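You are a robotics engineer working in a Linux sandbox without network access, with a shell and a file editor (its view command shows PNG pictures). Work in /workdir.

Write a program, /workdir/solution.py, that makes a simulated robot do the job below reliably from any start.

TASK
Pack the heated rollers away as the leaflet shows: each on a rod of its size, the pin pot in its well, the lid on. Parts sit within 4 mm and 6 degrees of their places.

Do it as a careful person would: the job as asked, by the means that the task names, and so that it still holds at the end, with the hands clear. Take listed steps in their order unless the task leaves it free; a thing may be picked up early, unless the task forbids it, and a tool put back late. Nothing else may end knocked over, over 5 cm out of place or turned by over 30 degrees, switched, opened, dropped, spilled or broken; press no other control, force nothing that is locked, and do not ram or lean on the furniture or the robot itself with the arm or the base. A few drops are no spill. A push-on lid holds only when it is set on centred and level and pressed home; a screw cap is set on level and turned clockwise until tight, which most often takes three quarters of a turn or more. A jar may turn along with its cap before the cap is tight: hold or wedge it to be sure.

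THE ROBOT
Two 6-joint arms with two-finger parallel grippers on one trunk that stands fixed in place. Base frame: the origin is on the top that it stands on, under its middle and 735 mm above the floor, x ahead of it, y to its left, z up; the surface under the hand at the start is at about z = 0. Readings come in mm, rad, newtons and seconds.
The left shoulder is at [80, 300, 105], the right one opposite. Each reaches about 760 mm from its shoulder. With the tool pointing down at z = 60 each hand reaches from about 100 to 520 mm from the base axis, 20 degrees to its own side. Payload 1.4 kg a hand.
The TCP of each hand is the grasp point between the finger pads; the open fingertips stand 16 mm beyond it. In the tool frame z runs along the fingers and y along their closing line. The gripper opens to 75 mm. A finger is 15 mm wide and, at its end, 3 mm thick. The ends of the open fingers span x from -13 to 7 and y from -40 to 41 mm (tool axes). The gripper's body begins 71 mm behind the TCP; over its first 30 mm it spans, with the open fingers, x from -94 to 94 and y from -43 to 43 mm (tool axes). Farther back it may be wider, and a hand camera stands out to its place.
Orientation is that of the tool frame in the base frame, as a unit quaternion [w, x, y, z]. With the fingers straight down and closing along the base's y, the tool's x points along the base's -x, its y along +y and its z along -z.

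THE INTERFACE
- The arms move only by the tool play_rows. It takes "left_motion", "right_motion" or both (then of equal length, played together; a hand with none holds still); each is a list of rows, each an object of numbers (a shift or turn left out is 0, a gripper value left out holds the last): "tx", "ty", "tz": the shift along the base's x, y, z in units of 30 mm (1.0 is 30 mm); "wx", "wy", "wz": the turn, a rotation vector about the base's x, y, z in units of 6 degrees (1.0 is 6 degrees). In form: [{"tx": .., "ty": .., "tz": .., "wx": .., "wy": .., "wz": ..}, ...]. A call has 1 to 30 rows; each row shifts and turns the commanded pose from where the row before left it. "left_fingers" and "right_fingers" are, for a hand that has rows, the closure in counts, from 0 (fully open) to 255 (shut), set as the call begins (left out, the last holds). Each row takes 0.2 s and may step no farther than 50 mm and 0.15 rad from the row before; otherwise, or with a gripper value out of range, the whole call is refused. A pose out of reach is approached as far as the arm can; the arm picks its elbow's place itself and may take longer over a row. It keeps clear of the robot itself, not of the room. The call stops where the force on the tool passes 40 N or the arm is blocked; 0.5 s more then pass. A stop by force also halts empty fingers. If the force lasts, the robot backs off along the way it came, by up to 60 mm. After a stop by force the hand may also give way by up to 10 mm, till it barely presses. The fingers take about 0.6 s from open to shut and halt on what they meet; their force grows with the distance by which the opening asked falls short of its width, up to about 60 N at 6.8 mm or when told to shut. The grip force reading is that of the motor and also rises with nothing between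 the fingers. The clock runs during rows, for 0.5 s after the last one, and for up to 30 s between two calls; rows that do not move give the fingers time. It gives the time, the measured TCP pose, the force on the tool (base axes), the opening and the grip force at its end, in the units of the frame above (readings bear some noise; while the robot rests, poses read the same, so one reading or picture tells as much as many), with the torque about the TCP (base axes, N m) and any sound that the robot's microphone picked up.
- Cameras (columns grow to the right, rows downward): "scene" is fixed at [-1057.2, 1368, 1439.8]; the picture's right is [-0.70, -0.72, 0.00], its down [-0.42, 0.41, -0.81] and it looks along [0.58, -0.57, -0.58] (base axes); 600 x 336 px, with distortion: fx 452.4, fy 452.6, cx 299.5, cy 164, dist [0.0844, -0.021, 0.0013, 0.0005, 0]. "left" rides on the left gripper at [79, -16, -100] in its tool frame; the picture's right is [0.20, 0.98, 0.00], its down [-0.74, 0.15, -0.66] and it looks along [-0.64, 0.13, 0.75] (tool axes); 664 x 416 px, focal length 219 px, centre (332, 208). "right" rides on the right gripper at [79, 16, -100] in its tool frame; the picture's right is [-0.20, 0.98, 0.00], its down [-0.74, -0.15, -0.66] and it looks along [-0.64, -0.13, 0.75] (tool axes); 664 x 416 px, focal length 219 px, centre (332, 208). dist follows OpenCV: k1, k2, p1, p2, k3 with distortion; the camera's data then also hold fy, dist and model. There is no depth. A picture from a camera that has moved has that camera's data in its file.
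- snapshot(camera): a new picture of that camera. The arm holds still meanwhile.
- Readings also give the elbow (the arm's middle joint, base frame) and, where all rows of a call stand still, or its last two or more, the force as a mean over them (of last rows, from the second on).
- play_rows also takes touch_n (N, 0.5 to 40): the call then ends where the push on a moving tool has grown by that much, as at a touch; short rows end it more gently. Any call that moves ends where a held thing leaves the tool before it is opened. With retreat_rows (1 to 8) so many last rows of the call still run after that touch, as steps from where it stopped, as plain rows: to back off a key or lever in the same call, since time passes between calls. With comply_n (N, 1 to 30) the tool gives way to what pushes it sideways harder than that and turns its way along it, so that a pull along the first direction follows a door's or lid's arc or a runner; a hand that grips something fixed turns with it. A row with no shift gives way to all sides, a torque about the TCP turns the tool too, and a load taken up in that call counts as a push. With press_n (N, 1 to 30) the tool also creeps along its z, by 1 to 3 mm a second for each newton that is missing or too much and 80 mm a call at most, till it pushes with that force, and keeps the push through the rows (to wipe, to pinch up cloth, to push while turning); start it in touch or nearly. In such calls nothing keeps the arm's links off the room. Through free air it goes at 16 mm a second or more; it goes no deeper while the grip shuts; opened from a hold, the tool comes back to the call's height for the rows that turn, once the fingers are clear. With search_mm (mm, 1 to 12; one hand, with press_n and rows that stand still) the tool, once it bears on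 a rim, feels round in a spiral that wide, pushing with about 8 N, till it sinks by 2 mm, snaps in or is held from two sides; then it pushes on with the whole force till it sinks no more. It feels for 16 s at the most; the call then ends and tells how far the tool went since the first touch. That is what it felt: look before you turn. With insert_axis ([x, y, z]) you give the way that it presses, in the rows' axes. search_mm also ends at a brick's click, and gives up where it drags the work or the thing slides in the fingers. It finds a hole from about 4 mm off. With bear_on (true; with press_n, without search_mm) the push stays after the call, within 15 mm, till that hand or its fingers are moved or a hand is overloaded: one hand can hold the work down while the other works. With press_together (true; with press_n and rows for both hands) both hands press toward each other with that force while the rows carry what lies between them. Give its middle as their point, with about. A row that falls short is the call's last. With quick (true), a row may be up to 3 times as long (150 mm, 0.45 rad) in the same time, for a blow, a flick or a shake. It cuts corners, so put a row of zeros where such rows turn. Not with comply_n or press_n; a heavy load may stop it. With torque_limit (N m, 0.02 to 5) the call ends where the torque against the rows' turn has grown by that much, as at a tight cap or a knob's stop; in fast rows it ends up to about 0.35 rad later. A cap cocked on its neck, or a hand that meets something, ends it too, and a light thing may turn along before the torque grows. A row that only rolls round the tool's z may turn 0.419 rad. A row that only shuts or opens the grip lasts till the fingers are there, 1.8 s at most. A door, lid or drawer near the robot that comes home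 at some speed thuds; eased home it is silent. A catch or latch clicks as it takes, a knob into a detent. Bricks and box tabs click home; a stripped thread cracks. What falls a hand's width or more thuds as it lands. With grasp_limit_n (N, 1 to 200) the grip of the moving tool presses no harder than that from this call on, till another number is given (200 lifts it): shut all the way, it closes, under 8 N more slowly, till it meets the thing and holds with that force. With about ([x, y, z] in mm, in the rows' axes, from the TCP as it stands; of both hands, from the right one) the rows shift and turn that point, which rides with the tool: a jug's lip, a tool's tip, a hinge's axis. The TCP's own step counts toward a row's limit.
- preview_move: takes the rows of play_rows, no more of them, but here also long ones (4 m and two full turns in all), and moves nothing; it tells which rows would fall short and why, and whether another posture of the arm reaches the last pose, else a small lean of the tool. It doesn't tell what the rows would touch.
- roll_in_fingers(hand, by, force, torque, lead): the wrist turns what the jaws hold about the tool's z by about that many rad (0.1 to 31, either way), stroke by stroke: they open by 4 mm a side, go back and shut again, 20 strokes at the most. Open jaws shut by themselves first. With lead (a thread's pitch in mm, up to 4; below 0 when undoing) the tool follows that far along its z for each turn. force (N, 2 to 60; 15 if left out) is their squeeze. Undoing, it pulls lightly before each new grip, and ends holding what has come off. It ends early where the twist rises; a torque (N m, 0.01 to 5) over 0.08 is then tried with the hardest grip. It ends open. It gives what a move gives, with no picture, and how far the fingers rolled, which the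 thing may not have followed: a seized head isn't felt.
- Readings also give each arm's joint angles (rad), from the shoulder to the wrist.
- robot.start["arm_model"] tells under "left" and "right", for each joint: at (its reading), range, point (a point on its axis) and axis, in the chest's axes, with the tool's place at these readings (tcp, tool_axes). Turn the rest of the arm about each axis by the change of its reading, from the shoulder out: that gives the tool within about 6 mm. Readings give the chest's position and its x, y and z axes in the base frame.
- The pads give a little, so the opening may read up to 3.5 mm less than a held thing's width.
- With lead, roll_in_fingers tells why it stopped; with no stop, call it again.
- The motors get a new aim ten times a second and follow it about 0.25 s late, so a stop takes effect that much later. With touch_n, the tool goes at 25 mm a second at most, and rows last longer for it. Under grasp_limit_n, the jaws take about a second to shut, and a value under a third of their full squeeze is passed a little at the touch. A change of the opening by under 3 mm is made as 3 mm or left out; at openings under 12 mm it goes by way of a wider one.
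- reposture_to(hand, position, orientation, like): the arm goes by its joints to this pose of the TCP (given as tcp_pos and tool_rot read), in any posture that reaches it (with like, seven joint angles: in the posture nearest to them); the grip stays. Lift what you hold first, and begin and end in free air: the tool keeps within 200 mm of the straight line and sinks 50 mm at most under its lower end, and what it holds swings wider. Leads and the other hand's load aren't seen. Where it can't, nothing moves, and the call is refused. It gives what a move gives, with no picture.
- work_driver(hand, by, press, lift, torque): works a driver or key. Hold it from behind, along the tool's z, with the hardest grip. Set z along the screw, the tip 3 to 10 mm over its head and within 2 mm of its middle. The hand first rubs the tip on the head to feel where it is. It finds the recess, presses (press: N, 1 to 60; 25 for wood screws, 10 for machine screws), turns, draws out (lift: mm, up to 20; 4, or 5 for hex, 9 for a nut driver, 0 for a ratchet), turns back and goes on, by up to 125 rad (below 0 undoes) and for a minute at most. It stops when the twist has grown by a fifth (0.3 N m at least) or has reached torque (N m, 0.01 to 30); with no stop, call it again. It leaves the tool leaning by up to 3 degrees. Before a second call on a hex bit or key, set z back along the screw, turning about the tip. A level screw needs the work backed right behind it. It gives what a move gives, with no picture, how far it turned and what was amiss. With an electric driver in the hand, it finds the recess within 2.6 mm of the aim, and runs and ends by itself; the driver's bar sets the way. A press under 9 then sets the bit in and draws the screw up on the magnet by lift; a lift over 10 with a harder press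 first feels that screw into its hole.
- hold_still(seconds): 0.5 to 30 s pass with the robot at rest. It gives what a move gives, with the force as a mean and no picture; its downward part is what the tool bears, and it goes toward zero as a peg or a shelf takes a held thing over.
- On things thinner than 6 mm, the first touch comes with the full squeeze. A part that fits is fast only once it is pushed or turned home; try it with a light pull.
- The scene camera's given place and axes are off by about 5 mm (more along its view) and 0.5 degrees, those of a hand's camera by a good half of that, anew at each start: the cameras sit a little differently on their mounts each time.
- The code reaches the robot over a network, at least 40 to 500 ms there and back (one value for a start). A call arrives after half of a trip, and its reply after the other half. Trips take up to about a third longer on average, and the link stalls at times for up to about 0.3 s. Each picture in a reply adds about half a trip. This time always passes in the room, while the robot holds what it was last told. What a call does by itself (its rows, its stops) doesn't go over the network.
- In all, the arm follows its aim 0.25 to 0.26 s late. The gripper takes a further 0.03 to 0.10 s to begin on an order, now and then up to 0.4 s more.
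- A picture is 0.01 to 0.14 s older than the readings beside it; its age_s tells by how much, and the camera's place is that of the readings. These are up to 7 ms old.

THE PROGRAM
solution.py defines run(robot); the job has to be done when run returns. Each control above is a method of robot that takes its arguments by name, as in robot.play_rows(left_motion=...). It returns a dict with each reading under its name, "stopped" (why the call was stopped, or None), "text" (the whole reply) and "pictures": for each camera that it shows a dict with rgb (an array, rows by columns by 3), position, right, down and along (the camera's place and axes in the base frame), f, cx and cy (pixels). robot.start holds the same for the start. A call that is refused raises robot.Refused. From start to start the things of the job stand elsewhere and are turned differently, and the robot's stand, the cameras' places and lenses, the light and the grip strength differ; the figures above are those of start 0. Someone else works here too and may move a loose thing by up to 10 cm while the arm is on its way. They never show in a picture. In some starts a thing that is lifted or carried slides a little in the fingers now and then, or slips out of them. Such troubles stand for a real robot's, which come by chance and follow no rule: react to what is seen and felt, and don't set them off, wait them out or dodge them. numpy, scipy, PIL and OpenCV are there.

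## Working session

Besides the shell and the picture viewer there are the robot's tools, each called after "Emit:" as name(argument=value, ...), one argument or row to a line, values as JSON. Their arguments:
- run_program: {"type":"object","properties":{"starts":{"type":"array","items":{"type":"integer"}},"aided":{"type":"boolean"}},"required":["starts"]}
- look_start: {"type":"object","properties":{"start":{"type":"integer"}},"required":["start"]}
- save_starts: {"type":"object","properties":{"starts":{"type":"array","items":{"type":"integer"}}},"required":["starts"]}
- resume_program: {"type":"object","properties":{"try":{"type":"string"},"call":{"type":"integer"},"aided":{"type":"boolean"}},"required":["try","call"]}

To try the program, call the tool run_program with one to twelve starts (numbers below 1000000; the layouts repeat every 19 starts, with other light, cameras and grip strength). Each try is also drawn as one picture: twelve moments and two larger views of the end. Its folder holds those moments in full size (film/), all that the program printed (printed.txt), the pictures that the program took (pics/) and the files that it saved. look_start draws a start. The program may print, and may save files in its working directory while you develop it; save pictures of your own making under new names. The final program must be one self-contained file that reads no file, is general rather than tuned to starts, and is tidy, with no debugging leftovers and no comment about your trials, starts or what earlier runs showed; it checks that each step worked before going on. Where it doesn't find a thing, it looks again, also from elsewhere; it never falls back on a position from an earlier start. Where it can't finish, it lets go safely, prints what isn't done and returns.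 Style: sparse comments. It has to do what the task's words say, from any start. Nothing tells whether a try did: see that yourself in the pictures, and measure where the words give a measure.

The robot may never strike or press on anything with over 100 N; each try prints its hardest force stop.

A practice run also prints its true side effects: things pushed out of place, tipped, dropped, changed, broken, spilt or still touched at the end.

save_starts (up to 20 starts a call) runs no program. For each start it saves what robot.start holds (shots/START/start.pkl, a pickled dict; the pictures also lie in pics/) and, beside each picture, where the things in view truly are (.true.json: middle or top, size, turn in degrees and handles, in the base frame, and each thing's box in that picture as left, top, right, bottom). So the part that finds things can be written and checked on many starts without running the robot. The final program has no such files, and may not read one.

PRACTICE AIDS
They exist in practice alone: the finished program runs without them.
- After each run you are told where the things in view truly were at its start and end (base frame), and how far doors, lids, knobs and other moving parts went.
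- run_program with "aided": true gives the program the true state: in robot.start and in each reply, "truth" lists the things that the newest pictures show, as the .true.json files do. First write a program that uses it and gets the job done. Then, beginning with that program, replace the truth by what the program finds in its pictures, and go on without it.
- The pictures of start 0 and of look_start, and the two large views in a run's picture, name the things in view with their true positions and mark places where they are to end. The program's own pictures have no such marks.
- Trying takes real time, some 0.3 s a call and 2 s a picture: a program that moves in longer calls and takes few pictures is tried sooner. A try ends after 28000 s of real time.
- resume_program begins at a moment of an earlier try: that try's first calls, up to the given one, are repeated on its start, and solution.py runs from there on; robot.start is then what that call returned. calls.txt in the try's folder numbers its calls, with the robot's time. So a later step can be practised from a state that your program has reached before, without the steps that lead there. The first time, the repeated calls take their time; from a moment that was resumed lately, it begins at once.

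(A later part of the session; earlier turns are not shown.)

```bash
cd /workdir; ls; cat kin.py; cat vis.py
```

```text
ba.py
exp.py
geo_h.py
geo_p.py
geo_r.py
kin.py
kinerr.py
mot0.py
pics
runs
shots
solution.py
start0
tools.py
v
vis.py
import math
import numpy as np
import cv2
from scipy.spatial.transform import Rotation

UP = np.array([0.0, 0.0, 1.0])


def unit(v):
    return v / (np.linalg.norm(v) + 1e-12)


def cross(a, b):
    return np.array([a[1] * b[2] - a[2] * b[1], a[2] * b[0] - a[0] * b[2], a[0] * b[1] - a[1] * b[0]])


def rot(v):
    return cv2.Rodrigues(np.asarray(v, float))[0]


def rotvec(R):
    return Rotation.from_matrix(R).as_rotvec()


def wrap(a):
    return (a + math.pi) % (2 * math.pi) - math.pi


def pose(R=None, p=None):
    T = np.eye(4)
    if R is not None:
        T[:3, :3] = R
    if p is not None:
        T[:3, 3] = p
    return T


def inv(T):
    return pose(T[:3, :3].T, -T[:3, :3].T @ T[:3, 3])


def apply(T, P):
    return np.asarray(P, float) @ T[:3, :3].T + T[:3, 3]


def shifted(T, d):
    return pose(T[:3, :3], T[:3, 3] + np.asarray(d, float))


def blend(A, B, s):
    turn = rotvec(B[:3, :3] @ A[:3, :3].T)
    return pose(rot(turn * s) @ A[:3, :3], A[:3, 3] + s * (B[:3, 3] - A[:3, 3]))


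def gap(A, B):
    return np.linalg.norm(A[:3, 3] - B[:3, 3]), np.linalg.norm(rotvec(A[:3, :3] @ B[:3, :3].T))


def tool_pose(p, heading, lean):
    """Fingers down, leaning by `lean` toward `heading`; the camera is on the far side from it."""
    return pose(rot([0, 0, heading]) @ rot([0, -lean, 0]) @ np.diag([-1.0, 1.0, -1.0]), p)


class Chain:
    """Kinematics of one arm: base yaw, three pitch joints, wrist yaw and roll."""
    LIVE = [0, 1, 3, 4, 5, 6]

    def __init__(self, model, chest):
        self.at = np.array(model['at'])[self.LIVE]
        self.range = np.array(model['range'])[self.LIVE]
        self.point = apply(chest, np.array(model['point'])[self.LIVE])
        self.axis = np.array([unit(chest[:3, :3] @ a) for a in np.array(model['axis'])[self.LIVE]])
        u, _, vt = np.linalg.svd(np.array(model['tool_axes']).T)
        self.home = chest @ pose(u @ vt, model['tcp'])
        P, A = self.point, self.axis
        self.base = P[0]
        self.heading = math.atan2(-A[1][0], A[1][1])
        out = np.array([math.cos(self.heading), math.sin(self.heading), 0.0])
        wrist = P[5] + A[5] * ((P[4] - P[5]) @ A[5])
        self.wrist = apply(inv(self.home), wrist)
        flat = [complex((p - self.base) @ out, p[2]) for p in (P[1], P[2], P[3], wrist)]
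        self.shoulder = flat[0]
        self.links = np.diff(flat)
        self.yaw_axis = complex(A[4] @ out, A[4][2])

    def frames(self, q):
        T, out = np.eye(4), []
        for p, a, d in zip(self.point, self.axis, q - self.at):
            R = rot(a * d)
            T = T @ pose(R, p - R @ p)
            out.append(T)
        return out

    def forward(self, q):
        return self.frames(q)[-1] @ self.home

    def solve(self, T):
        """Joint angles (elbow up) for a tool pose, or None."""
        w = apply(T, self.wrist)
        heading = math.atan2(w[1] - self.base[1], w[0] - self.base[0])
        R = rot([0, 0, self.heading - heading]) @ T[:3, :3] @ self.home[:3, :3].T
        pitch_axis, yaw_axis, roll_axis = self.axis[3:]
        z = R @ roll_axis
        a = unit(cross(pitch_axis, z)) * np.sign(cross(pitch_axis, roll_axis) @ yaw_axis)
        pitch = math.atan2(cross(yaw_axis, a) @ pitch_axis, yaw_axis @ a)
        R = rot(-pitch * pitch_axis) @ R
        z = R @ roll_axis
        yaw = math.atan2(cross(roll_axis, z) @ yaw_axis, roll_axis @ z)
        y = rot(-yaw * yaw_axis) @ R @ yaw_axis
        roll = math.atan2(cross(yaw_axis, y) @ roll_axis, yaw_axis @ y)
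        d = complex(math.hypot(*(w - self.base)[:2]), w[2]) - self.shoulder - self.links[2] * np.exp(-1j * pitch)
        l1, l2 = abs(self.links[0]), abs(self.links[1])
        c = (l1 * l1 + abs(d) ** 2 - l2 * l2) / (2 * l1 * abs(d))
        if abs(c) >= 1:
            return None
        upper = l1 * d / abs(d) * np.exp(1j * math.acos(c))
        s1 = -np.angle(upper / self.links[0])
        s2 = -np.angle((d - upper) / self.links[1])
        turn = wrap(heading - self.heading) * self.axis[0][2]
        return self.at + np.array([turn, s1, s2 - s1, pitch - s2, yaw, roll])

    def slack(self, q):
        """Least distance (rad) of a posture from the joints' ends and from a stretched elbow."""
        if q is None:
            return -1.0
        bend = q[2] - self.at[2] - np.angle(self.links[1] / self.links[0])
        return min((q - self.range[:, 0]).min(), (self.range[:, 1] - q).min(), (bend - 0.2) * 0.6)


def quat_pose(q, p):
    return pose(Rotation.from_quat([q[1], q[2], q[3], q[0]]).as_matrix(), p)
from kin import *
from collections import namedtuple
#--

# ---------------------------------------------------------------- pictures

# Corners of a finger in the tool frame; y counts outward from its pad.
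FINGER = np.array([[7, 0, 11], [7, 3, 11], [-6, 0, 9], [-6, 3, 9], [7, 7, -17], [7, 22, -52],
                   [7, 24, -72], [7, 0, -72], [-42, 0, -44], [-60, 0, -72], [-60, 24, -72]], float)
PALM = np.array([[x, y, z] for x in (8, -94) for y in (-48, 48) for z in (-61, -100)], float)

Drum = namedtuple('Drum', 'middle axis radius half')


def moved(T, drum):
    return drum._replace(middle=apply(T, drum.middle), axis=T[:3, :3] @ drum.axis)


def hidden(eye, P, drums):
    """Which of the points P lie behind one of the cylinders, seen from the eye."""
    out = np.zeros(len(P), bool)
    ray = P - eye
    end = 1 - 0.8 / np.linalg.norm(ray, axis=1)
    for middle, axis, radius, half in drums:
        o = eye - middle
        oz, dz = o @ axis, ray @ axis + 1e-9
        o, d = o - oz * axis, ray - np.outer(dz, axis)
        a, b = (d * d).sum(1) + 1e-9, d @ o
        disc = b * b - a * (o @ o - radius * radius)
        root = np.sqrt(np.maximum(disc, 0))
        t1, t2 = (-half - oz) / dz, (half - oz) / dz
        near = np.maximum(np.maximum((-b - root) / a, np.minimum(t1, t2)), 0)
        far = np.minimum(np.minimum((-b + root) / a, np.maximum(t1, t2)), end)
        out |= (disc > 0) & (near < far)
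    return out


class View:
    """A hand camera's picture with the pose that the camera is believed to have."""

    def __init__(self, picture, tool, mount, width):
        self.rgb = np.asarray(picture['rgb'])
        self.f, self.centre = picture['f'], np.array([picture['cx'], picture['cy']]) - 0.5
        self.lab = cv2.cvtColor(self.rgb.astype(np.float32) / 255, cv2.COLOR_RGB2Lab)
        self.smooth = cv2.GaussianBlur(self.lab, (0, 0), 0.7)
        self.mount, self.width = mount, width
        self.place(tool)
        self.maps = {}
        blind = np.zeros(self.rgb.shape[:2], np.uint8)
        for hull in [PALM] + [(FINGER + [0, width / 2, 0]) * [1, s, 1] for s in (1, -1)]:
            corners = self.pixels(apply(tool, hull))
            cv2.fillConvexPoly(blind, cv2.convexHull(np.round(corners).astype(np.int32)), 1)
        self.blind = cv2.dilate(blind, cv2.getStructuringElement(cv2.MORPH_ELLIPSE, (9, 9))) > 0

    def place(self, tool):
        self.tool = tool
        self.T = tool @ self.mount
        self.eye, self.back = self.T[:3, 3], inv(self.T)

    def pixels(self, P):
        c = apply(self.back, P)
        return c[..., :2] / np.maximum(c[..., 2:], 1.0) * self.f + self.centre

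    def rays(self, uv):
        uv = (np.asarray(uv, float) - self.centre) / self.f
        return np.concatenate([uv, np.ones_like(uv[..., :1])], -1) @ self.T[:3, :3].T

    def on_plane(self, uv, z):
        d = self.rays(uv)
        return self.eye + d * ((z - self.eye[2]) / np.minimum(d[..., 2:], -1e-3))

    def shows(self, uv, border=3):
        h, w = self.blind.shape
        u, v = np.round(uv).astype(int).T
        inside = (u >= border) & (u < w - border) & (v >= border) & (v < h - border)
        return inside & ~self.blind[v.clip(0, h - 1), u.clip(0, w - 1)]

    def sample(self, uv):
        uv = uv.astype(np.float32)
        return cv2.remap(self.smooth, uv[..., 0], uv[..., 1], cv2.INTER_LINEAR, borderMode=cv2.BORDER_REPLICATE)

    def edge_map(self, key, sector):
        """How near each (half-size) pixel is to an edge of this colouring that faces this way."""
        if (key, sector) not in self.maps:
            if 'slope' not in self.maps:
                small = cv2.resize(self.smooth, None, fx=0.5, fy=0.5, interpolation=cv2.INTER_AREA)
                self.maps['slope'] = [cv2.Sobel(small, -1, *d, scale=-1 / 12) for d in ((1, 0), (0, 1))]
            gx, gy = self.maps['slope']
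            c, s = math.cos(sector * math.pi / 6), math.sin(sector * math.pi / 6)
            across = response(gx * c + gy * s, np.array(key, np.float32))
            along = np.linalg.norm(gy * c - gx * s, axis=-1)
            m = saturate(across - along).astype(np.float32)
            m[self.blind[::2, ::2]] = 0
            self.maps[key, sector] = cv2.GaussianBlur(cv2.dilate(m, np.ones((3, 3))), (0, 0), 1.2)
        return self.maps[key, sector]


def response(fall, key):
    """Strength of an edge: the fall of L, a, b across it, weighed by key; key[3] weighs any change."""
    return (fall * key[..., :3]).sum(-1) + key[..., 3] * np.sqrt((fall * fall).sum(-1))


def saturate(strength):
    strength = np.maximum(strength, 0) ** 2
    return strength / (strength + 4.0)


BRIGHT, DARK, ANY = (1, 0, 0, 0), (-1, 0, 0, 0), (0, 0, 0, 1)


class Outline:
    """Points on a thing's edges: place, tangent, outward side, colouring inside, weight, tag."""

    def __init__(self):
        self.rows = []

    def add(self, P, tangent, side, key, weight, tag):
        rest = [np.broadcast_to(np.asarray(v, float), (len(P), np.size(v) if np.ndim(v) < 2 else 3))
                for v in (tangent, side, key, weight, tag)]
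        self.rows.append(np.hstack([P] + rest))

    def line(self, a, b, side, key, step=4.0, weight=1.0, tag=0):
        a, b = np.asarray(a, float), np.asarray(b, float)
        n = max(2, int(np.linalg.norm(b - a) / step))
        self.add(a + np.outer((np.arange(n) + 0.5) / n, b - a), unit(b - a), side, key, weight, tag)

    def circle(self, middle, radius, key, eye=None, part=0, sign=1, n=24, weight=1.0, tag=0):
        """A level circle; part 1 keeps the arc that faces the eye, -1 the other one."""
        a = np.arange(n) * (2 * math.pi / n)
        out = np.stack([np.cos(a), np.sin(a), 0 * a], 1)
        if part:
            to_eye = (eye - middle) * [1, 1, 0]
            out = out[part * (out @ to_eye - radius) > 0.1 * np.linalg.norm(to_eye)]
        self.add(middle + radius * out, out[:, [1, 0, 2]] * [-1, 1, 0], sign * out, key, weight, tag)

    def flanks(self, x, y, low, high, radius, key, eye, step=3.0, weight=1.0, tag=0):
        """The two contour lines of an upright cylinder."""
        far = math.hypot(eye[0] - x, eye[1] - y)
        if far > radius * 1.2:
            for s in (1, -1):
                a = math.atan2(eye[1] - y, eye[0] - x) + s * math.acos(radius / far)
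                out = np.array([math.cos(a), math.sin(a), 0])
                self.line(radius * out + [x, y, low], radius * out + [x, y, high], out, key, step, weight, tag)

    def table(self, eye, own=()):
        rows = np.vstack(self.rows)
        return rows[~hidden(eye, rows[:, :3], own)]


def twisted(T, x, about):
    """T turned by x[3:] about a point and shifted by x[:3]."""
    R = rot(x[3:])
    return pose(R, about - R @ about + x[:3]) @ T


def twist_between(A, B, about):
    D = B @ inv(A)
    return np.concatenate([apply(D, about) - about, rotvec(D[:3, :3])])


def carry(frm, to):
    """Turns a twist about one point into the same twist about another."""
    M = np.eye(6)
    x, y, z = to - frm
    M[:3, 3:] = [[0, z, -y], [-z, 0, x], [y, -x, 0]]
    return M


def spread(shift, turn, about=None, middle=None):
    """Covariance of a twist about `middle`, from spreads (mm, degrees) of one about `about`."""
    C = np.diag(np.concatenate([np.broadcast_to(shift, 3), np.radians(np.broadcast_to(turn, 3))]) ** 2)
    M = np.eye(6) if about is None else carry(about, middle)
    return M @ C @ M.T


class Traced:
    """An outline laid over a picture."""

    def __init__(self, view, shape, T, drums):
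        rows = shape(apply(inv(T), view.eye))
        P = apply(T, rows[:, :3])
        uv = view.pixels(P)
        along = view.pixels(P + rows[:, 3:6] @ T[:3, :3].T * 0.1) - uv
        side = view.pixels(P + rows[:, 6:9] @ T[:3, :3].T * 0.1) - uv
        normal = along[:, ::-1] * [1, -1] / (np.linalg.norm(along, axis=1, keepdims=True) + 1e-9)
        normal *= np.where((normal * side).sum(1) < 0, -1, 1)[:, None]
        keep = view.shows(uv) & (apply(view.back, P)[:, 2] > 25) & ~hidden(view.eye, P, drums)
        self.share = keep.mean() if len(keep) else 0.0
        self.view, self.local, self.P, self.uv, self.normal = view, rows[keep, :3], P[keep], uv[keep], normal[keep]
        self.key, self.weight, self.tag = rows[keep, 9:13], rows[keep, 13], rows[keep, 14]

    def seek(self, reach):
        """The three strongest edges along each point's normal: their offsets and strengths."""
        steps = np.arange(-reach - 2, reach + 3)
        line = self.view.sample(self.uv[:, None] + steps[:, None] * self.normal[:, None])
        r = response((line[:, :-2] - line[:, 2:]) / 2, self.key[:, None])
        before, at, after = r[:, :-2], r[:, 1:-1], r[:, 2:]
        peak = np.where((at > before) & (at >= after), at, 0)
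        offset = steps[2:-2] + (0.5 * (before - after) / np.minimum(before - 2 * at + after, -1e-6)).clip(-1, 1)
        best = np.argsort(-peak, axis=1)[:, :3]
        peak = np.take_along_axis(peak, best, 1)
        self.offset = np.take_along_axis(offset, best, 1)
        self.strength = saturate(peak) * np.sqrt(np.maximum(peak, 0) / np.maximum(peak[:, :1], 1e-6))

    def slopes(self, about):
        """How far each point moves along its normal (pixels) per unit of a twist."""
        view = self.view
        c = apply(view.back, self.P)
        g = np.hstack([self.normal, -(self.normal * c[:, :2]).sum(1, keepdims=True) / c[:, 2:]])
        g = (g * view.f / c[:, 2:]) @ view.T[:3, :3].T
        return np.hstack([g, np.cross(self.P - about, g)])

    def match(self):
        return (self.strength * np.exp(-0.5 * (self.offset / 1.2) ** 2)).max(1)


Fit = namedtuple('Fit', 'T cov info score mass traced')
NO_FIT = Fit(None, None, None, 0.0, 0.0, None)


def refine(view, shape, T, prior, cov, drums=(), blur=3.0):
    """Pull a pose onto the picture's edges; cov is the spread about `prior` (twist about its origin)."""
    about, stiff = prior[:3, 3], np.linalg.inv(cov)
    for sigma in [s for s in (5.0, 3.0, 2.0, 1.3) if s <= blur] + [0.9, 0.7]:
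        traced = Traced(view, shape, T, drums)
        if len(traced.P) < 12:
            return NO_FIT
        traced.seek(int(2.5 * sigma + 1))
        J, away, x = traced.slopes(about), twist_between(prior, T, about), np.zeros(6)
        for _ in range(5):
            p = traced.strength * np.exp(-0.5 * ((traced.offset - (J @ x)[:, None]) / sigma) ** 2)
            total = p.sum(1) + 1e-9
            w = traced.weight * total / (total + 0.15) / (4.0 * sigma * sigma)
            info = (J.T * w) @ J
            x = np.linalg.solve(info + stiff, J.T @ (w * (p * traced.offset).sum(1) / total) - stiff @ away)
        T = twisted(T, x, about)
    traced = Traced(view, shape, T, drums)
    if len(traced.P) < 12:
        return NO_FIT
    traced.seek(3)
    mass = traced.match() @ traced.weight
    M = carry(T[:3, 3], about)
    return Fit(T, np.linalg.inv(M.T @ (info + stiff) @ M), M.T @ info @ M, mass / traced.weight.sum(), mass, traced)


def hunt(view, shape, prior, cov, drums=(), tries=2500, modes=4):
    """Search the spread about a pose for the best match of an outline, then refine it."""
    traced = Traced(view, shape, prior, drums)
    if len(traced.P) < 12:
        return NO_FIT
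    rng = np.random.default_rng(0)
    some = rng.permutation(len(traced.P))[:160]
    about, root = prior[:3, 3], np.linalg.cholesky(cov)
    sectors = np.round(np.arctan2(*traced.normal[some, ::-1].T) * 6 / math.pi).astype(int) % 12
    kinds = [(tuple(key), sector) for key, sector in zip(traced.key[some], sectors)]
    layers = sorted(set(kinds))
    maps = np.stack([view.edge_map(*kind) for kind in layers])
    layer = np.array([layers.index(kind) for kind in kinds])
    weight = traced.weight[some] / traced.weight[some].sum()

    def rate(z):
        x = z @ root.T
        P = (traced.P[some] - about) @ Rotation.from_rotvec(x[:, 3:]).as_matrix().transpose(0, 2, 1)
        uv = view.pixels(P + about + x[:, None, :3])
        u, v = ((uv + 0.5) / 2).astype(int).transpose(2, 0, 1)
        inside = (u >= 0) & (u < maps.shape[2]) & (v >= 0) & (v < maps.shape[1])
        value = maps[layer, v.clip(0, maps.shape[1] - 1), u.clip(0, maps.shape[2] - 1)] * inside
        return value @ weight - 0.004 * (z * z).sum(1), uv

    z = rng.standard_normal((tries, 6)) * 1.15
    z[0] = 0
    for scale in (0.35, 0.15):
        best = z[np.argsort(-rate(z)[0])[:40]]
        z = np.vstack([best, np.repeat(best, 25, 0) + scale * rng.standard_normal((1000, 6))])
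    value, uv = rate(z)
    picked = []
    for i in np.argsort(-value)[:500]:
        if len(picked) < modes and all(np.abs(uv[i] - uv[j]).mean() > 2.5 for j in picked):
            picked.append(i)
    fits = [refine(view, shape, twisted(prior, root @ z[i], about), prior, cov, drums) for i in picked]
    return max(fits, key=lambda fit: merit(fit, prior, cov))


def merit(fit, prior, cov):
    if fit.T is None:
        return -np.inf
    x = twist_between(prior, fit.T, prior[:3, 3])
    return fit.score * fit.mass ** 0.25 * math.exp(-0.004 * x @ np.linalg.solve(cov, x))
```

```bash
cd /workdir; cat tools.py; cat geo_h.py; cat geo_r.py; cat geo_p.py; cat mot0.py; cat exp.py
```

```text
import json,pickle,numpy as np,cv2
def truth(s):
    d={}
    return json.load(open(f'shots/{s}/pics/000_scene.true.json'))['things']
def start(s): return pickle.load(open(f'shots/{s}/start.pkl','rb'))
def sheet(ims,cols,name,scale=1):
    h=max(i.shape[0] for i in ims); w=max(i.shape[1] for i in ims)
    rows=(len(ims)+cols-1)//cols
    out=np.zeros((rows*h,cols*w,3),np.uint8)
    for k,i in enumerate(ims):
        out[k//cols*h:k//cols*h+i.shape[0],k%cols*w:k%cols*w+i.shape[1]]=i
    if scale!=1: out=cv2.resize(out,None,fx=scale,fy=scale,interpolation=cv2.INTER_AREA if scale<1 else cv2.INTER_CUBIC)
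    cv2.imwrite(name,out[...,::-1])
from kin import *
def camT(p):
    u,_,vt=np.linalg.svd(np.array([p['right'],p['down'],p['along']]).T)
    return pose(u@vt,p['position'])
def proj(p,P,T=None):
    T=camT(p) if T is None else T
    c=apply(inv(T),P); x=c[...,0]/c[...,2]; y=c[...,1]/c[...,2]
    if 'dist' in p:
        k1,k2,p1,p2,k3=p['dist']; r=x*x+y*y; g=1+r*(k1+r*(k2+r*k3))
        x,y=x*g+2*p1*x*y+p2*(r+2*x*x),y*g+p1*(r+2*y*y)+2*p2*x*y
    return np.stack([x*p['f']+p['cx'],y*p.get('fy',p['f'])+p['cy']],-1)
def ortho(p,T,z,w,h,s,camera=None):
    X,Y=np.meshgrid(np.arange(-w,w,1/s),np.arange(h,-h,-1/s))
    uv=proj(p,apply(T,np.stack([X,Y,0*X+z],-1)),camera).astype(np.float32)
    im=cv2.remap(p['rgb'],uv[...,0],uv[...,1],cv2.INTER_CUBIC)
    for x in range(-w//20*20,w,20):
        im[::4,int((x+w)*s)%im.shape[1]]=(255,255,0) if x else (255,0,0)
    for y in range(-h//20*20,h,20):
        im[int((h-y)*s)%im.shape[0],::4]=(255,255,0) if y else (255,0,0)
    return im
def zoom(im,x0,y0,x1,y1,s,grid=20):
    o=cv2.resize(np.ascontiguousarray(im[y0:y1,x0:x1]),None,fx=s,fy=s,interpolation=cv2.INTER_CUBIC)
    if grid:
        for x in range((x0//grid+1)*grid,x1,grid):
            o[::6,int((x-x0+.5)*s)]=(255,255,0); cv2.putText(o,str(x),(int((x-x0)*s),10),0,.35,(255,0,0),1)
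        for y in range((y0//grid+1)*grid,y1,grid):
            o[int((y-y0+.5)*s),::6]=(255,255,0); cv2.putText(o,str(y),(0,int((y-y0)*s)),0,.35,(255,0,0),1)
    return o
from vis import *
def nominal(hand):
    s=1 if hand=='right' else -1
    u,_,vt=np.linalg.svd(np.array([[-0.2035*s,0.979,0],[-0.739,-0.154*s,-0.656],[-0.642,-0.133*s,0.755]]).T)
    return pose(u@vt,[79,15.7*s,-100.3])
def mkview(l):
    M=nominal(l['hand']); return View(l['pic'],camT(l['pic'])@inv(M),M,l['width'])
def draw(view,fits,s=2,crop=None,flip=True,im=None):
    im=cv2.resize(view.rgb,None,fx=s,fy=s,interpolation=cv2.INTER_CUBIC) if im is None else im
    pts=[]
    for f in fits:
        if f is None or f.T is None: continue
        m=f.traced.match()
        for uv,k in zip(f.traced.uv,m):
            cv2.circle(im,tuple(int(v) for v in (uv+.5)*s),1,(0,255,0) if k>.4 else (255,0,0),-1); pts.append(uv)
    if crop and pts:
        c=(np.min(pts,0)+np.max(pts,0))/2*s; w,h=crop
        x=int(np.clip(c[0]-w/2,0,im.shape[1]-w));y=int(np.clip(c[1]-h/2,0,im.shape[0]-h)); im=im[y:y+h,x:x+w]
    return np.ascontiguousarray(im[::-1,::-1]) if flip else im
import glob,os
def load(run):
    run=run if os.path.isdir(run) else glob.glob(f'runs/{run}_*')[0]
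    L=pickle.load(open(run+'/log.pkl','rb'))
    files=sorted([f for f in glob.glob(run+'/pics/*.png') if not os.path.basename(f).startswith('000')],key=lambda f:int(os.path.basename(f).split('_')[0]))
    for l,f in zip(L,files):
        if 'rgb' not in l['pic']: l['pic']['rgb']=cv2.imread(f)[...,::-1].copy()
        l['start']=int(run.split('start')[-1])
    return L
def true_pose(s,name,k=0):
    t=[t for t in truth(s%19) if t['name']==name][k]
    R=rot([0,0,np.radians(t['yaw'])])
    if t['tilt']>45: R=R@rot([np.pi/2,0,0])
    c=list(t['centre'])
    if 'hair' not in name: c[2]=0
    return pose(R,c)
from tools import *
G=dict(px=114,py=63,pz=46,lz=40,x0=-84,x1=-27,x2=25,ry=31,r0=8.,r1=6.5,r2=5,top=96,ch=1.5,wx=82,ro=25.5,ri=22,wz=58)
def shape(eye,g=None,full=False):
    g=G if g is None else g
    o=Outline();own=[]
    for ax,s in ((0,1),(0,-1),(1,1),(1,-1)):
        n=np.zeros(3);n[ax]=s;t=np.array([n[1],n[0],0]);h=[g['px'],g['py']]
        near=eye@n>[G['px'],G['py']][ax]
        z=g['lz'] if near else g['pz']
        c=n*h[ax]+[0,0,z]
        e=t*([G['px'],G['py']][1-ax]-3)
        o.line(c-e,c+e,n,DARK,4)
        if near:
            c=n*h[ax]+[0,0,g['pz']]; o.line(c-e,c+e,n,BRIGHT,8,tag=3)
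    for k in range(3):
        for s in (1,-1):
            x,y,r=g['x%d'%k],s*g['ry'],g['r%d'%k]
            o.flanks(x,y,70,92,r,ANY,eye,3,tag=1)
            o.circle(np.array([x,y,g['top']-g['ch']]),r,ANY,eye,-1,n=16,tag=1) if 0 else None
            o.circle(np.array([x,y,g['top']]),r-g['ch'],ANY,n=16,tag=2)
            own.append(Drum(np.array([x,y,70.]),UP,r-.3,24))
    o.circle(np.array([g['wx'],0,g['wz']]),g['ro'],BRIGHT,n=48)
    o.circle(np.array([g['wx'],0,g['wz']]),g['ri'],BRIGHT,sign=-1,n=48)
    if full: return np.vstack(o.rows)
    return o.table(eye,own)
if __name__=='__main__':
    import time
    L=pickle.load(open('runs/004_start4/log.pkl','rb'))
    H=pose(rot([0,0,np.radians(176)]),[296,73,0])
    ims=[];fits=[]
    for l in [l for l in L if l['tag']=='heater']:
        v=mkview(l);t=time.time()
        f=hunt(v,shape,H,spread(6,3,v.tool[:3,3],H[:3,3]))
        D_=H@inv(f.T)
        print(l['hand'],round(f.score,2),round(f.mass),(apply(D_,v.tool[:3,3])-v.tool[:3,3]).round(1),np.degrees(v.tool[:3,:3].T@rotvec(D_[:3,:3])).round(1),l['q'].round(2),round(time.time()-t,2))
        ims.append(draw(v,[f],2,(600,400)));fits.append((v,f))
    sheet(ims[:9],3,'v/a.png')
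from tools import *
from ba import *
KEY={'large':(0,.95,-.15,0),'medium':(0,.6,-.8,0),'small':(0,-.95,-.2,0)}
def mk(size):
    R={'large':19,'medium':16,'small':13}[size]
    G=dict(R=R,Rb=R-1.2,h=31,hf=28,bore=R/2-1,ch=R/2+1,hb=28,hc=29,Rt=R-.5)
    key=KEY[size]; kw=(-.5,)+key[1:]
    def shape(eye,g=None,full=False):
        g=G if g is None else g
        o=Outline()
        o.flanks(0,0,-25,25,g['Rb'],key,eye,2.5)
        for s in (1,-1):
            ax=np.array([0,0,s*1.])
            beyond=eye[2]*s>28
            n=len(o.rows)
            o.circle(ax*g['hf'],g['R'] if beyond else g['Rb'],kw,eye,1,n=40,tag=1)
            o.rows[-1][:,6:9]=ax
            if eye[2]*s>36:
                o.circle(ax*g['h'],g['Rt'],ANY,eye,-1,n=40,tag=2)
                o.circle(ax*g['hb'],g['bore'],DARK,eye,-1,n=24,tag=3)
                if eye[2]*s-31>np.hypot(eye[0],eye[1]): o.circle(ax*g['hc'],g['bore'],DARK,eye,1,n=24,tag=3)
                else: o.circle(ax*g['h'],g['ch'],DARK,eye,1,n=24,tag=3)
            elif eye[2]*s>-50:
                o.circle(ax*g['h'],g['Rt'],ANY,eye,1,n=40,tag=2);o.rows[-1][:,6:9]=ax
        if full: return np.vstack(o.rows)
        r=np.vstack(o.rows); return r[(r[:,14]==3)|~hidden(eye,r[:,:3],[Drum(np.zeros(3),UP,G['Rb']-.4,28),Drum(UP*29.5,UP,G['R']-.6,1),Drum(-UP*29.5,UP,G['R']-.6,1)])]
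    return G,shape
if __name__=='__main__':
    logs=load('004')
    for r in sorted(glob.glob('runs/005_*')): logs+=load(r)
    logs=[l for l in logs if l['tag']=='tray']
    ims=[]
    for size in KEY:
        G,shape=mk(size);items=[];labs=[]
        for l in logs:
            v=mkview(l)
            for k in (0,1):
                T=true_pose(l['start'],size+' hair roller',k)
                if np.linalg.norm(T[:3,3]-v.eye)>230: continue
                C=spread(6,2.5,v.tool[:3,3],T[:3,3])+spread(1,1)
                f=hunt(v,shape,T,C)
                if f.score>.5 and f.traced.share>.9:
                    items.append([v,f.T,T,C,()]); u=v.pixels(f.T[:3,3]).astype(int); labs.append(v.smooth[u[1],u[0]])
        bundle(items,shape,G,['Rb','hf','bore','ch','hb','hc','Rt'],15)
        labs=np.array(labs);print(size,len(items),labs.min(0),np.median(labs,0),labs.max(0))
        items.sort(key=lambda i:np.linalg.norm(i[1][:3,3]-i[0].eye))
        ims+=[draw(v,[refine(v,shape,T,p,C,(),1)],3,(300,270)) for v,T,p,C,_ in items[3::3][:4]]
    sheet(ims,6,'v/a.png')
from tools import *
from ba import *
logs=load('004')
for r in sorted(glob.glob('runs/005_*')): logs+=load(r)
def TP(l,name,k=0):
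    t=[t for t in l['truth'] if t['name']==name]
    if not t: return None
    t=t[0];c=list(t['centre'])
    if 'hair' not in name:c[2]=0
    return pose(rot([0,0,np.radians(t['yaw'])]),c)
def study(name,tags,shape,G,free,far,thr,nshow,zoomf,size,sp=1):
    for rep in range(2):
        items=[]
        for l in logs:
            if l['tag'] not in tags: continue
            v=mkview(l);T=TP(l,name)
            if T is None or np.linalg.norm(T[:3,3]-v.eye)>far: continue
            C=spread(6,2.5,v.tool[:3,3],T[:3,3])+spread(sp,1)
            f=hunt(v,shape,T,C)
            if f.score>thr and f.traced.share>.5: items.append([v,f.T,T,C,()])
        bundle(items,shape,G,free,14)
    fs=[refine(v,shape,T,p,C,(),1) for v,T,p,C,_ in items]
    print(name,len(items),np.percentile([f.score for f in fs],[0,25,50,100]).round(2))
    k=np.linspace(0,len(items)-1,nshow).astype(int)
    return [draw(items[i][0],[fs[i]],zoomf,size) for i in k]
P=dict(R=20.5,Rb=19.8,Rb0=19.5,top=27,cap=16,bot=-27,Rt=19.8)
PINK=(0,1.8,-.4,0)
def pot(eye,g=None,full=False):
    g=P if g is None else g;o=Outline()
    o.flanks(0,0,-23,13,g['Rb'],PINK,eye,2.5)
    o.flanks(0,0,17,25,g['R'],ANY,eye,2.5)
    o.circle(UP*g['cap'],g['R'],PINK,eye,1,n=40);o.rows[-1][:,6:9]=UP
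    o.circle(UP*g['bot'],g['Rb0'],PINK,eye,1,n=40);o.rows[-1][:,6:9]=-UP
    o.circle(UP*g['top'],g['Rt'],ANY,eye,-1,n=40)
    return np.vstack(o.rows)
LD=dict(x=119,y=68,top=90,bot=0,hx=35,hy=7,ht=106,hb=90)
def box(o,eye,hx,hy,lo,hi,key,step,ref,inner=None,tag=0,inset=3):
    """contour of a box"""
    h=[hx,hy]
    face=lambda n:eye@n>ref[0]*abs(n[0])+ref[1]*abs(n[1])
    sides=[np.array(n,float) for n in ((1,0,0),(0,1,0),(-1,0,0),(0,-1,0))]
    for k,n in enumerate(sides):
        m=sides[(k+1)%4];c=n*h[k%2];e=m*(ref[(k+1)%2]-inset)
        if face(n): o.line(c-e+UP*lo,c+e+UP*lo,-UP,key,step,tag=tag)
        else: o.line(c-e+UP*hi,c+e+UP*hi,n,key,step,tag=tag)
        if inner is not None:
            z=hi if face(n) else lo
            o.line(c-e+UP*z,c+e+UP*z,n,inner,step*2,tag=tag+1)
        c=c+m*h[(k+1)%2]
        if face(n)!=face(m): o.line(c+UP*(ref[2]+inset),c+UP*(ref[3]-inset),n+m,key,step,tag=tag)
        elif inner is not None: o.line(c+UP*(ref[2]+inset),c+UP*(ref[3]-inset),n+m,inner,step*2,tag=tag+1)
def lid(eye,g=None,full=False):
    g=LD if g is None else g;o=Outline()
    box(o,eye,g['x'],g['y'],g['bot'],g['top'],(-.2,1.2,-.8,0),4,(119,68,0,90),ANY)
    box(o,eye,g['hx'],g['hy'],g['hb'],g['ht'],(.7,-1,0,0),2,(35,7,90,106),tag=2,inset=2.5)
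    return np.vstack(o.rows)
TR=dict(x=120,y=125,top=16,bot=0)
def tray(eye,g=None,full=False):
    g=TR if g is None else g;o=Outline()
    box(o,eye,g['x'],g['y'],g['bot'],g['top'],(.4,0,-1,0),6,(120,125,8,8),inset=12)
    r=np.vstack(o.rows);return r[np.abs(r[:,5])<.5]
if __name__=='__main__':
    a=study('hair pin pot',['tray'],pot,P,['Rb','Rb0','cap','Rt'],230,.4,6,3,(300,300))
    b=study('roller heater lid',['lid','survey'],lid,LD,['top','hx','hy','ht','hb'],380,.4,6,1.3,(600,440))
    c=study('roller tray',['tray','survey'],tray,TR,['top','bot'],380,.4,3,1,(600,400))
    sheet(a,6,'v/1.png');sheet(b,3,'v/2.png');sheet(c,3,'v/3.png')
    cv2.imwrite('v/a.png',np.vstack([cv2.imread(f'v/{i}.png') for i in (1,2,3)]))
    import geo_h
    G=geo_h.G;G.update({'px': 115.0, 'py': 64, 'pz': 42, 'lz': 36, 'x0': -82.3, 'x1': -25.3, 'x2': 26.7, 'ry': 31, 'r0': 7.9, 'r1': 6.4, 'r2': 4.9, 'top': 94.5, 'ch': 0, 'wx': 81, 'ro': 24.6, 'ri': 20.4, 'wz': 55.5})
    study('roller heater',['heater','survey'],geo_h.shape,G,[k for k in G if k not in('px','pz')],400,.6,1,1,(600,400))

import pickle
D=math.radians
class Arm:
    def __init__(s,robot,h):
        s.r=robot;s.h=h;st=robot.start
        s.chain=Chain(st['arm_model'][h],pose(np.array(st['chest axes']).T,st['chest position']))
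        s.take(st); s.cmd=s.T.copy()
    def take(s,r):
        s.last=r; s.T=quat_pose(r[s.h+'_tool_rot'],r[s.h+'_tcp_pos']); s.q=np.array(r[s.h+'_joint angles'])[Chain.LIVE]
    def play(s,path,tag='',**kw):
        for k in range(0,len(path),30):
            rows=[]
            for T in path[k:k+30]:
                d=(T[:3,3]-s.cmd[:3,3])/30; w=rotvec(T[:3,:3]@s.cmd[:3,:3].T)/D(6)
                rows.append(dict(zip(['tx','ty','tz','wx','wy','wz'],map(float,[*d,*w])))); s.cmd=T
            s.take(s.r.play_rows(**{s.h+'_motion':rows},**kw))
        extra=[l for l in s.last['text'].split('\n') if not any(l.startswith(k) for k in ('clock','left_','right_','chest','left joints','right joints'))]
        print(tag,s.h,s.cmd[:3,3].round(1),'err',(s.T[:3,3]-s.cmd[:3,3]).round(1),np.degrees(rotvec(s.T[:3,:3]@s.cmd[:3,:3].T)).round(1),s.last['stopped'],s.last[s.h+'_force'],s.last[s.h+'_width'],s.last[s.h+'_grasp_force'],s.last['clock'],extra)
    def line(s,T,step=25,**kw):
        d,a=gap(T,s.cmd); n=int(max(1,np.ceil(d/step),np.ceil(a/0.1)))
        s.play([blend(s.cmd,T,(i+1)/n) for i in range(n)],**kw)
    def go(s,T,**kw):
        q0=s.chain.solve(s.cmd);q1=s.chain.solve(T)
        if s.chain.slack(q1)<0.02: print('UNREACHABLE',T[:3,3],q1); return False
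        fine=[s.chain.forward(q0+(q1-q0)*t) for t in np.linspace(0,1,11)]
        g=np.array([gap(a,b) for a,b in zip(fine,fine[1:])]).max(0)*10
        n=int(max(1,np.ceil(g[0]/30),np.ceil(g[1]/0.11)))
        s.play([s.chain.forward(q0+(q1-q0)*(i+1)/n) for i in range(n-1)]+[T,T],**kw); return True
    def at(s,p,dh,lean,**kw):
        hd=math.atan2(p[1]-s.chain.base[1],p[0]-s.chain.base[0])
        return s.go(tool_pose(p,hd+D(dh),D(lean)),**kw)
    def grip(s,n,**kw): s.play([s.cmd]*5,**{s.h+'_fingers':n},**kw)
    def snap(s,tag=''):
        r=s.r.snapshot(camera=s.h); p=r['pictures'][s.h]
        LOG.append(dict(tag=tag,hand=s.h,pic={k:v for k,v in p.items() if k!='rgb'},T=s.T,q=s.q,width=s.last[s.h+'_width'],truth=r.get('truth'),cmd=s.cmd))
        return p
LOG=[]
def thing(robot,name,k=0): return [t for t in robot.start['truth'] if t['name']==name][k]
def run(robot):
    try: main(robot)
    finally: pickle.dump(LOG,open('log.pkl','wb'))
def polar(a,hd,r,z,lean):
    return a.go(tool_pose([a.chain.base[0]+r*math.cos(D(hd)),a.chain.base[1]+r*math.sin(D(hd)),z],D(hd),D(lean)))
def main(robot):
    L=Arm(robot,'left');R=Arm(robot,'right')
    h=np.array(thing(robot,'roller heater')['centre']);l=np.array(thing(robot,'roller heater lid')['centre'])
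    L.line(tool_pose([380,297,195],0,D(20)));R.line(tool_pose([380,-297,195],0,D(20)))
    for hd,r,z,lean in [(25,230,195,12),(-35,230,195,12),(-35,330,215,20)]:
        if polar(L,hd,r,z,lean): L.snap('survey')
    if L.at([h[0],h[1],165],0,15): L.snap('heater')
    if L.at([h[0]+20,h[1]-20,160],-35,25): L.snap('heater')
    L.at([330,300,200],0,25)
    if L.at([l[0],l[1],170],0,12): L.snap('lid')
    if L.at([l[0],l[1],155],35,20): L.snap('lid')
    polar(L,25,230,200,20)
    for hd,r,z,lean in [(20,230,195,12),(20,330,200,18),(55,330,215,20)]:
        if polar(R,hd,r,z,lean): R.snap('survey')
    if R.at([h[0]-50,h[1]-70,170],0,30): R.snap('heater')
    polar(R,20,300,200,20)
    for n,k,lean in [('large hair roller',0,20),('hair pin pot',0,20),('small hair roller',1,-5)]:
        c=thing(robot,n,k)['centre']
        if R.at([c[0],c[1],115],0,lean): R.snap('tray')
```

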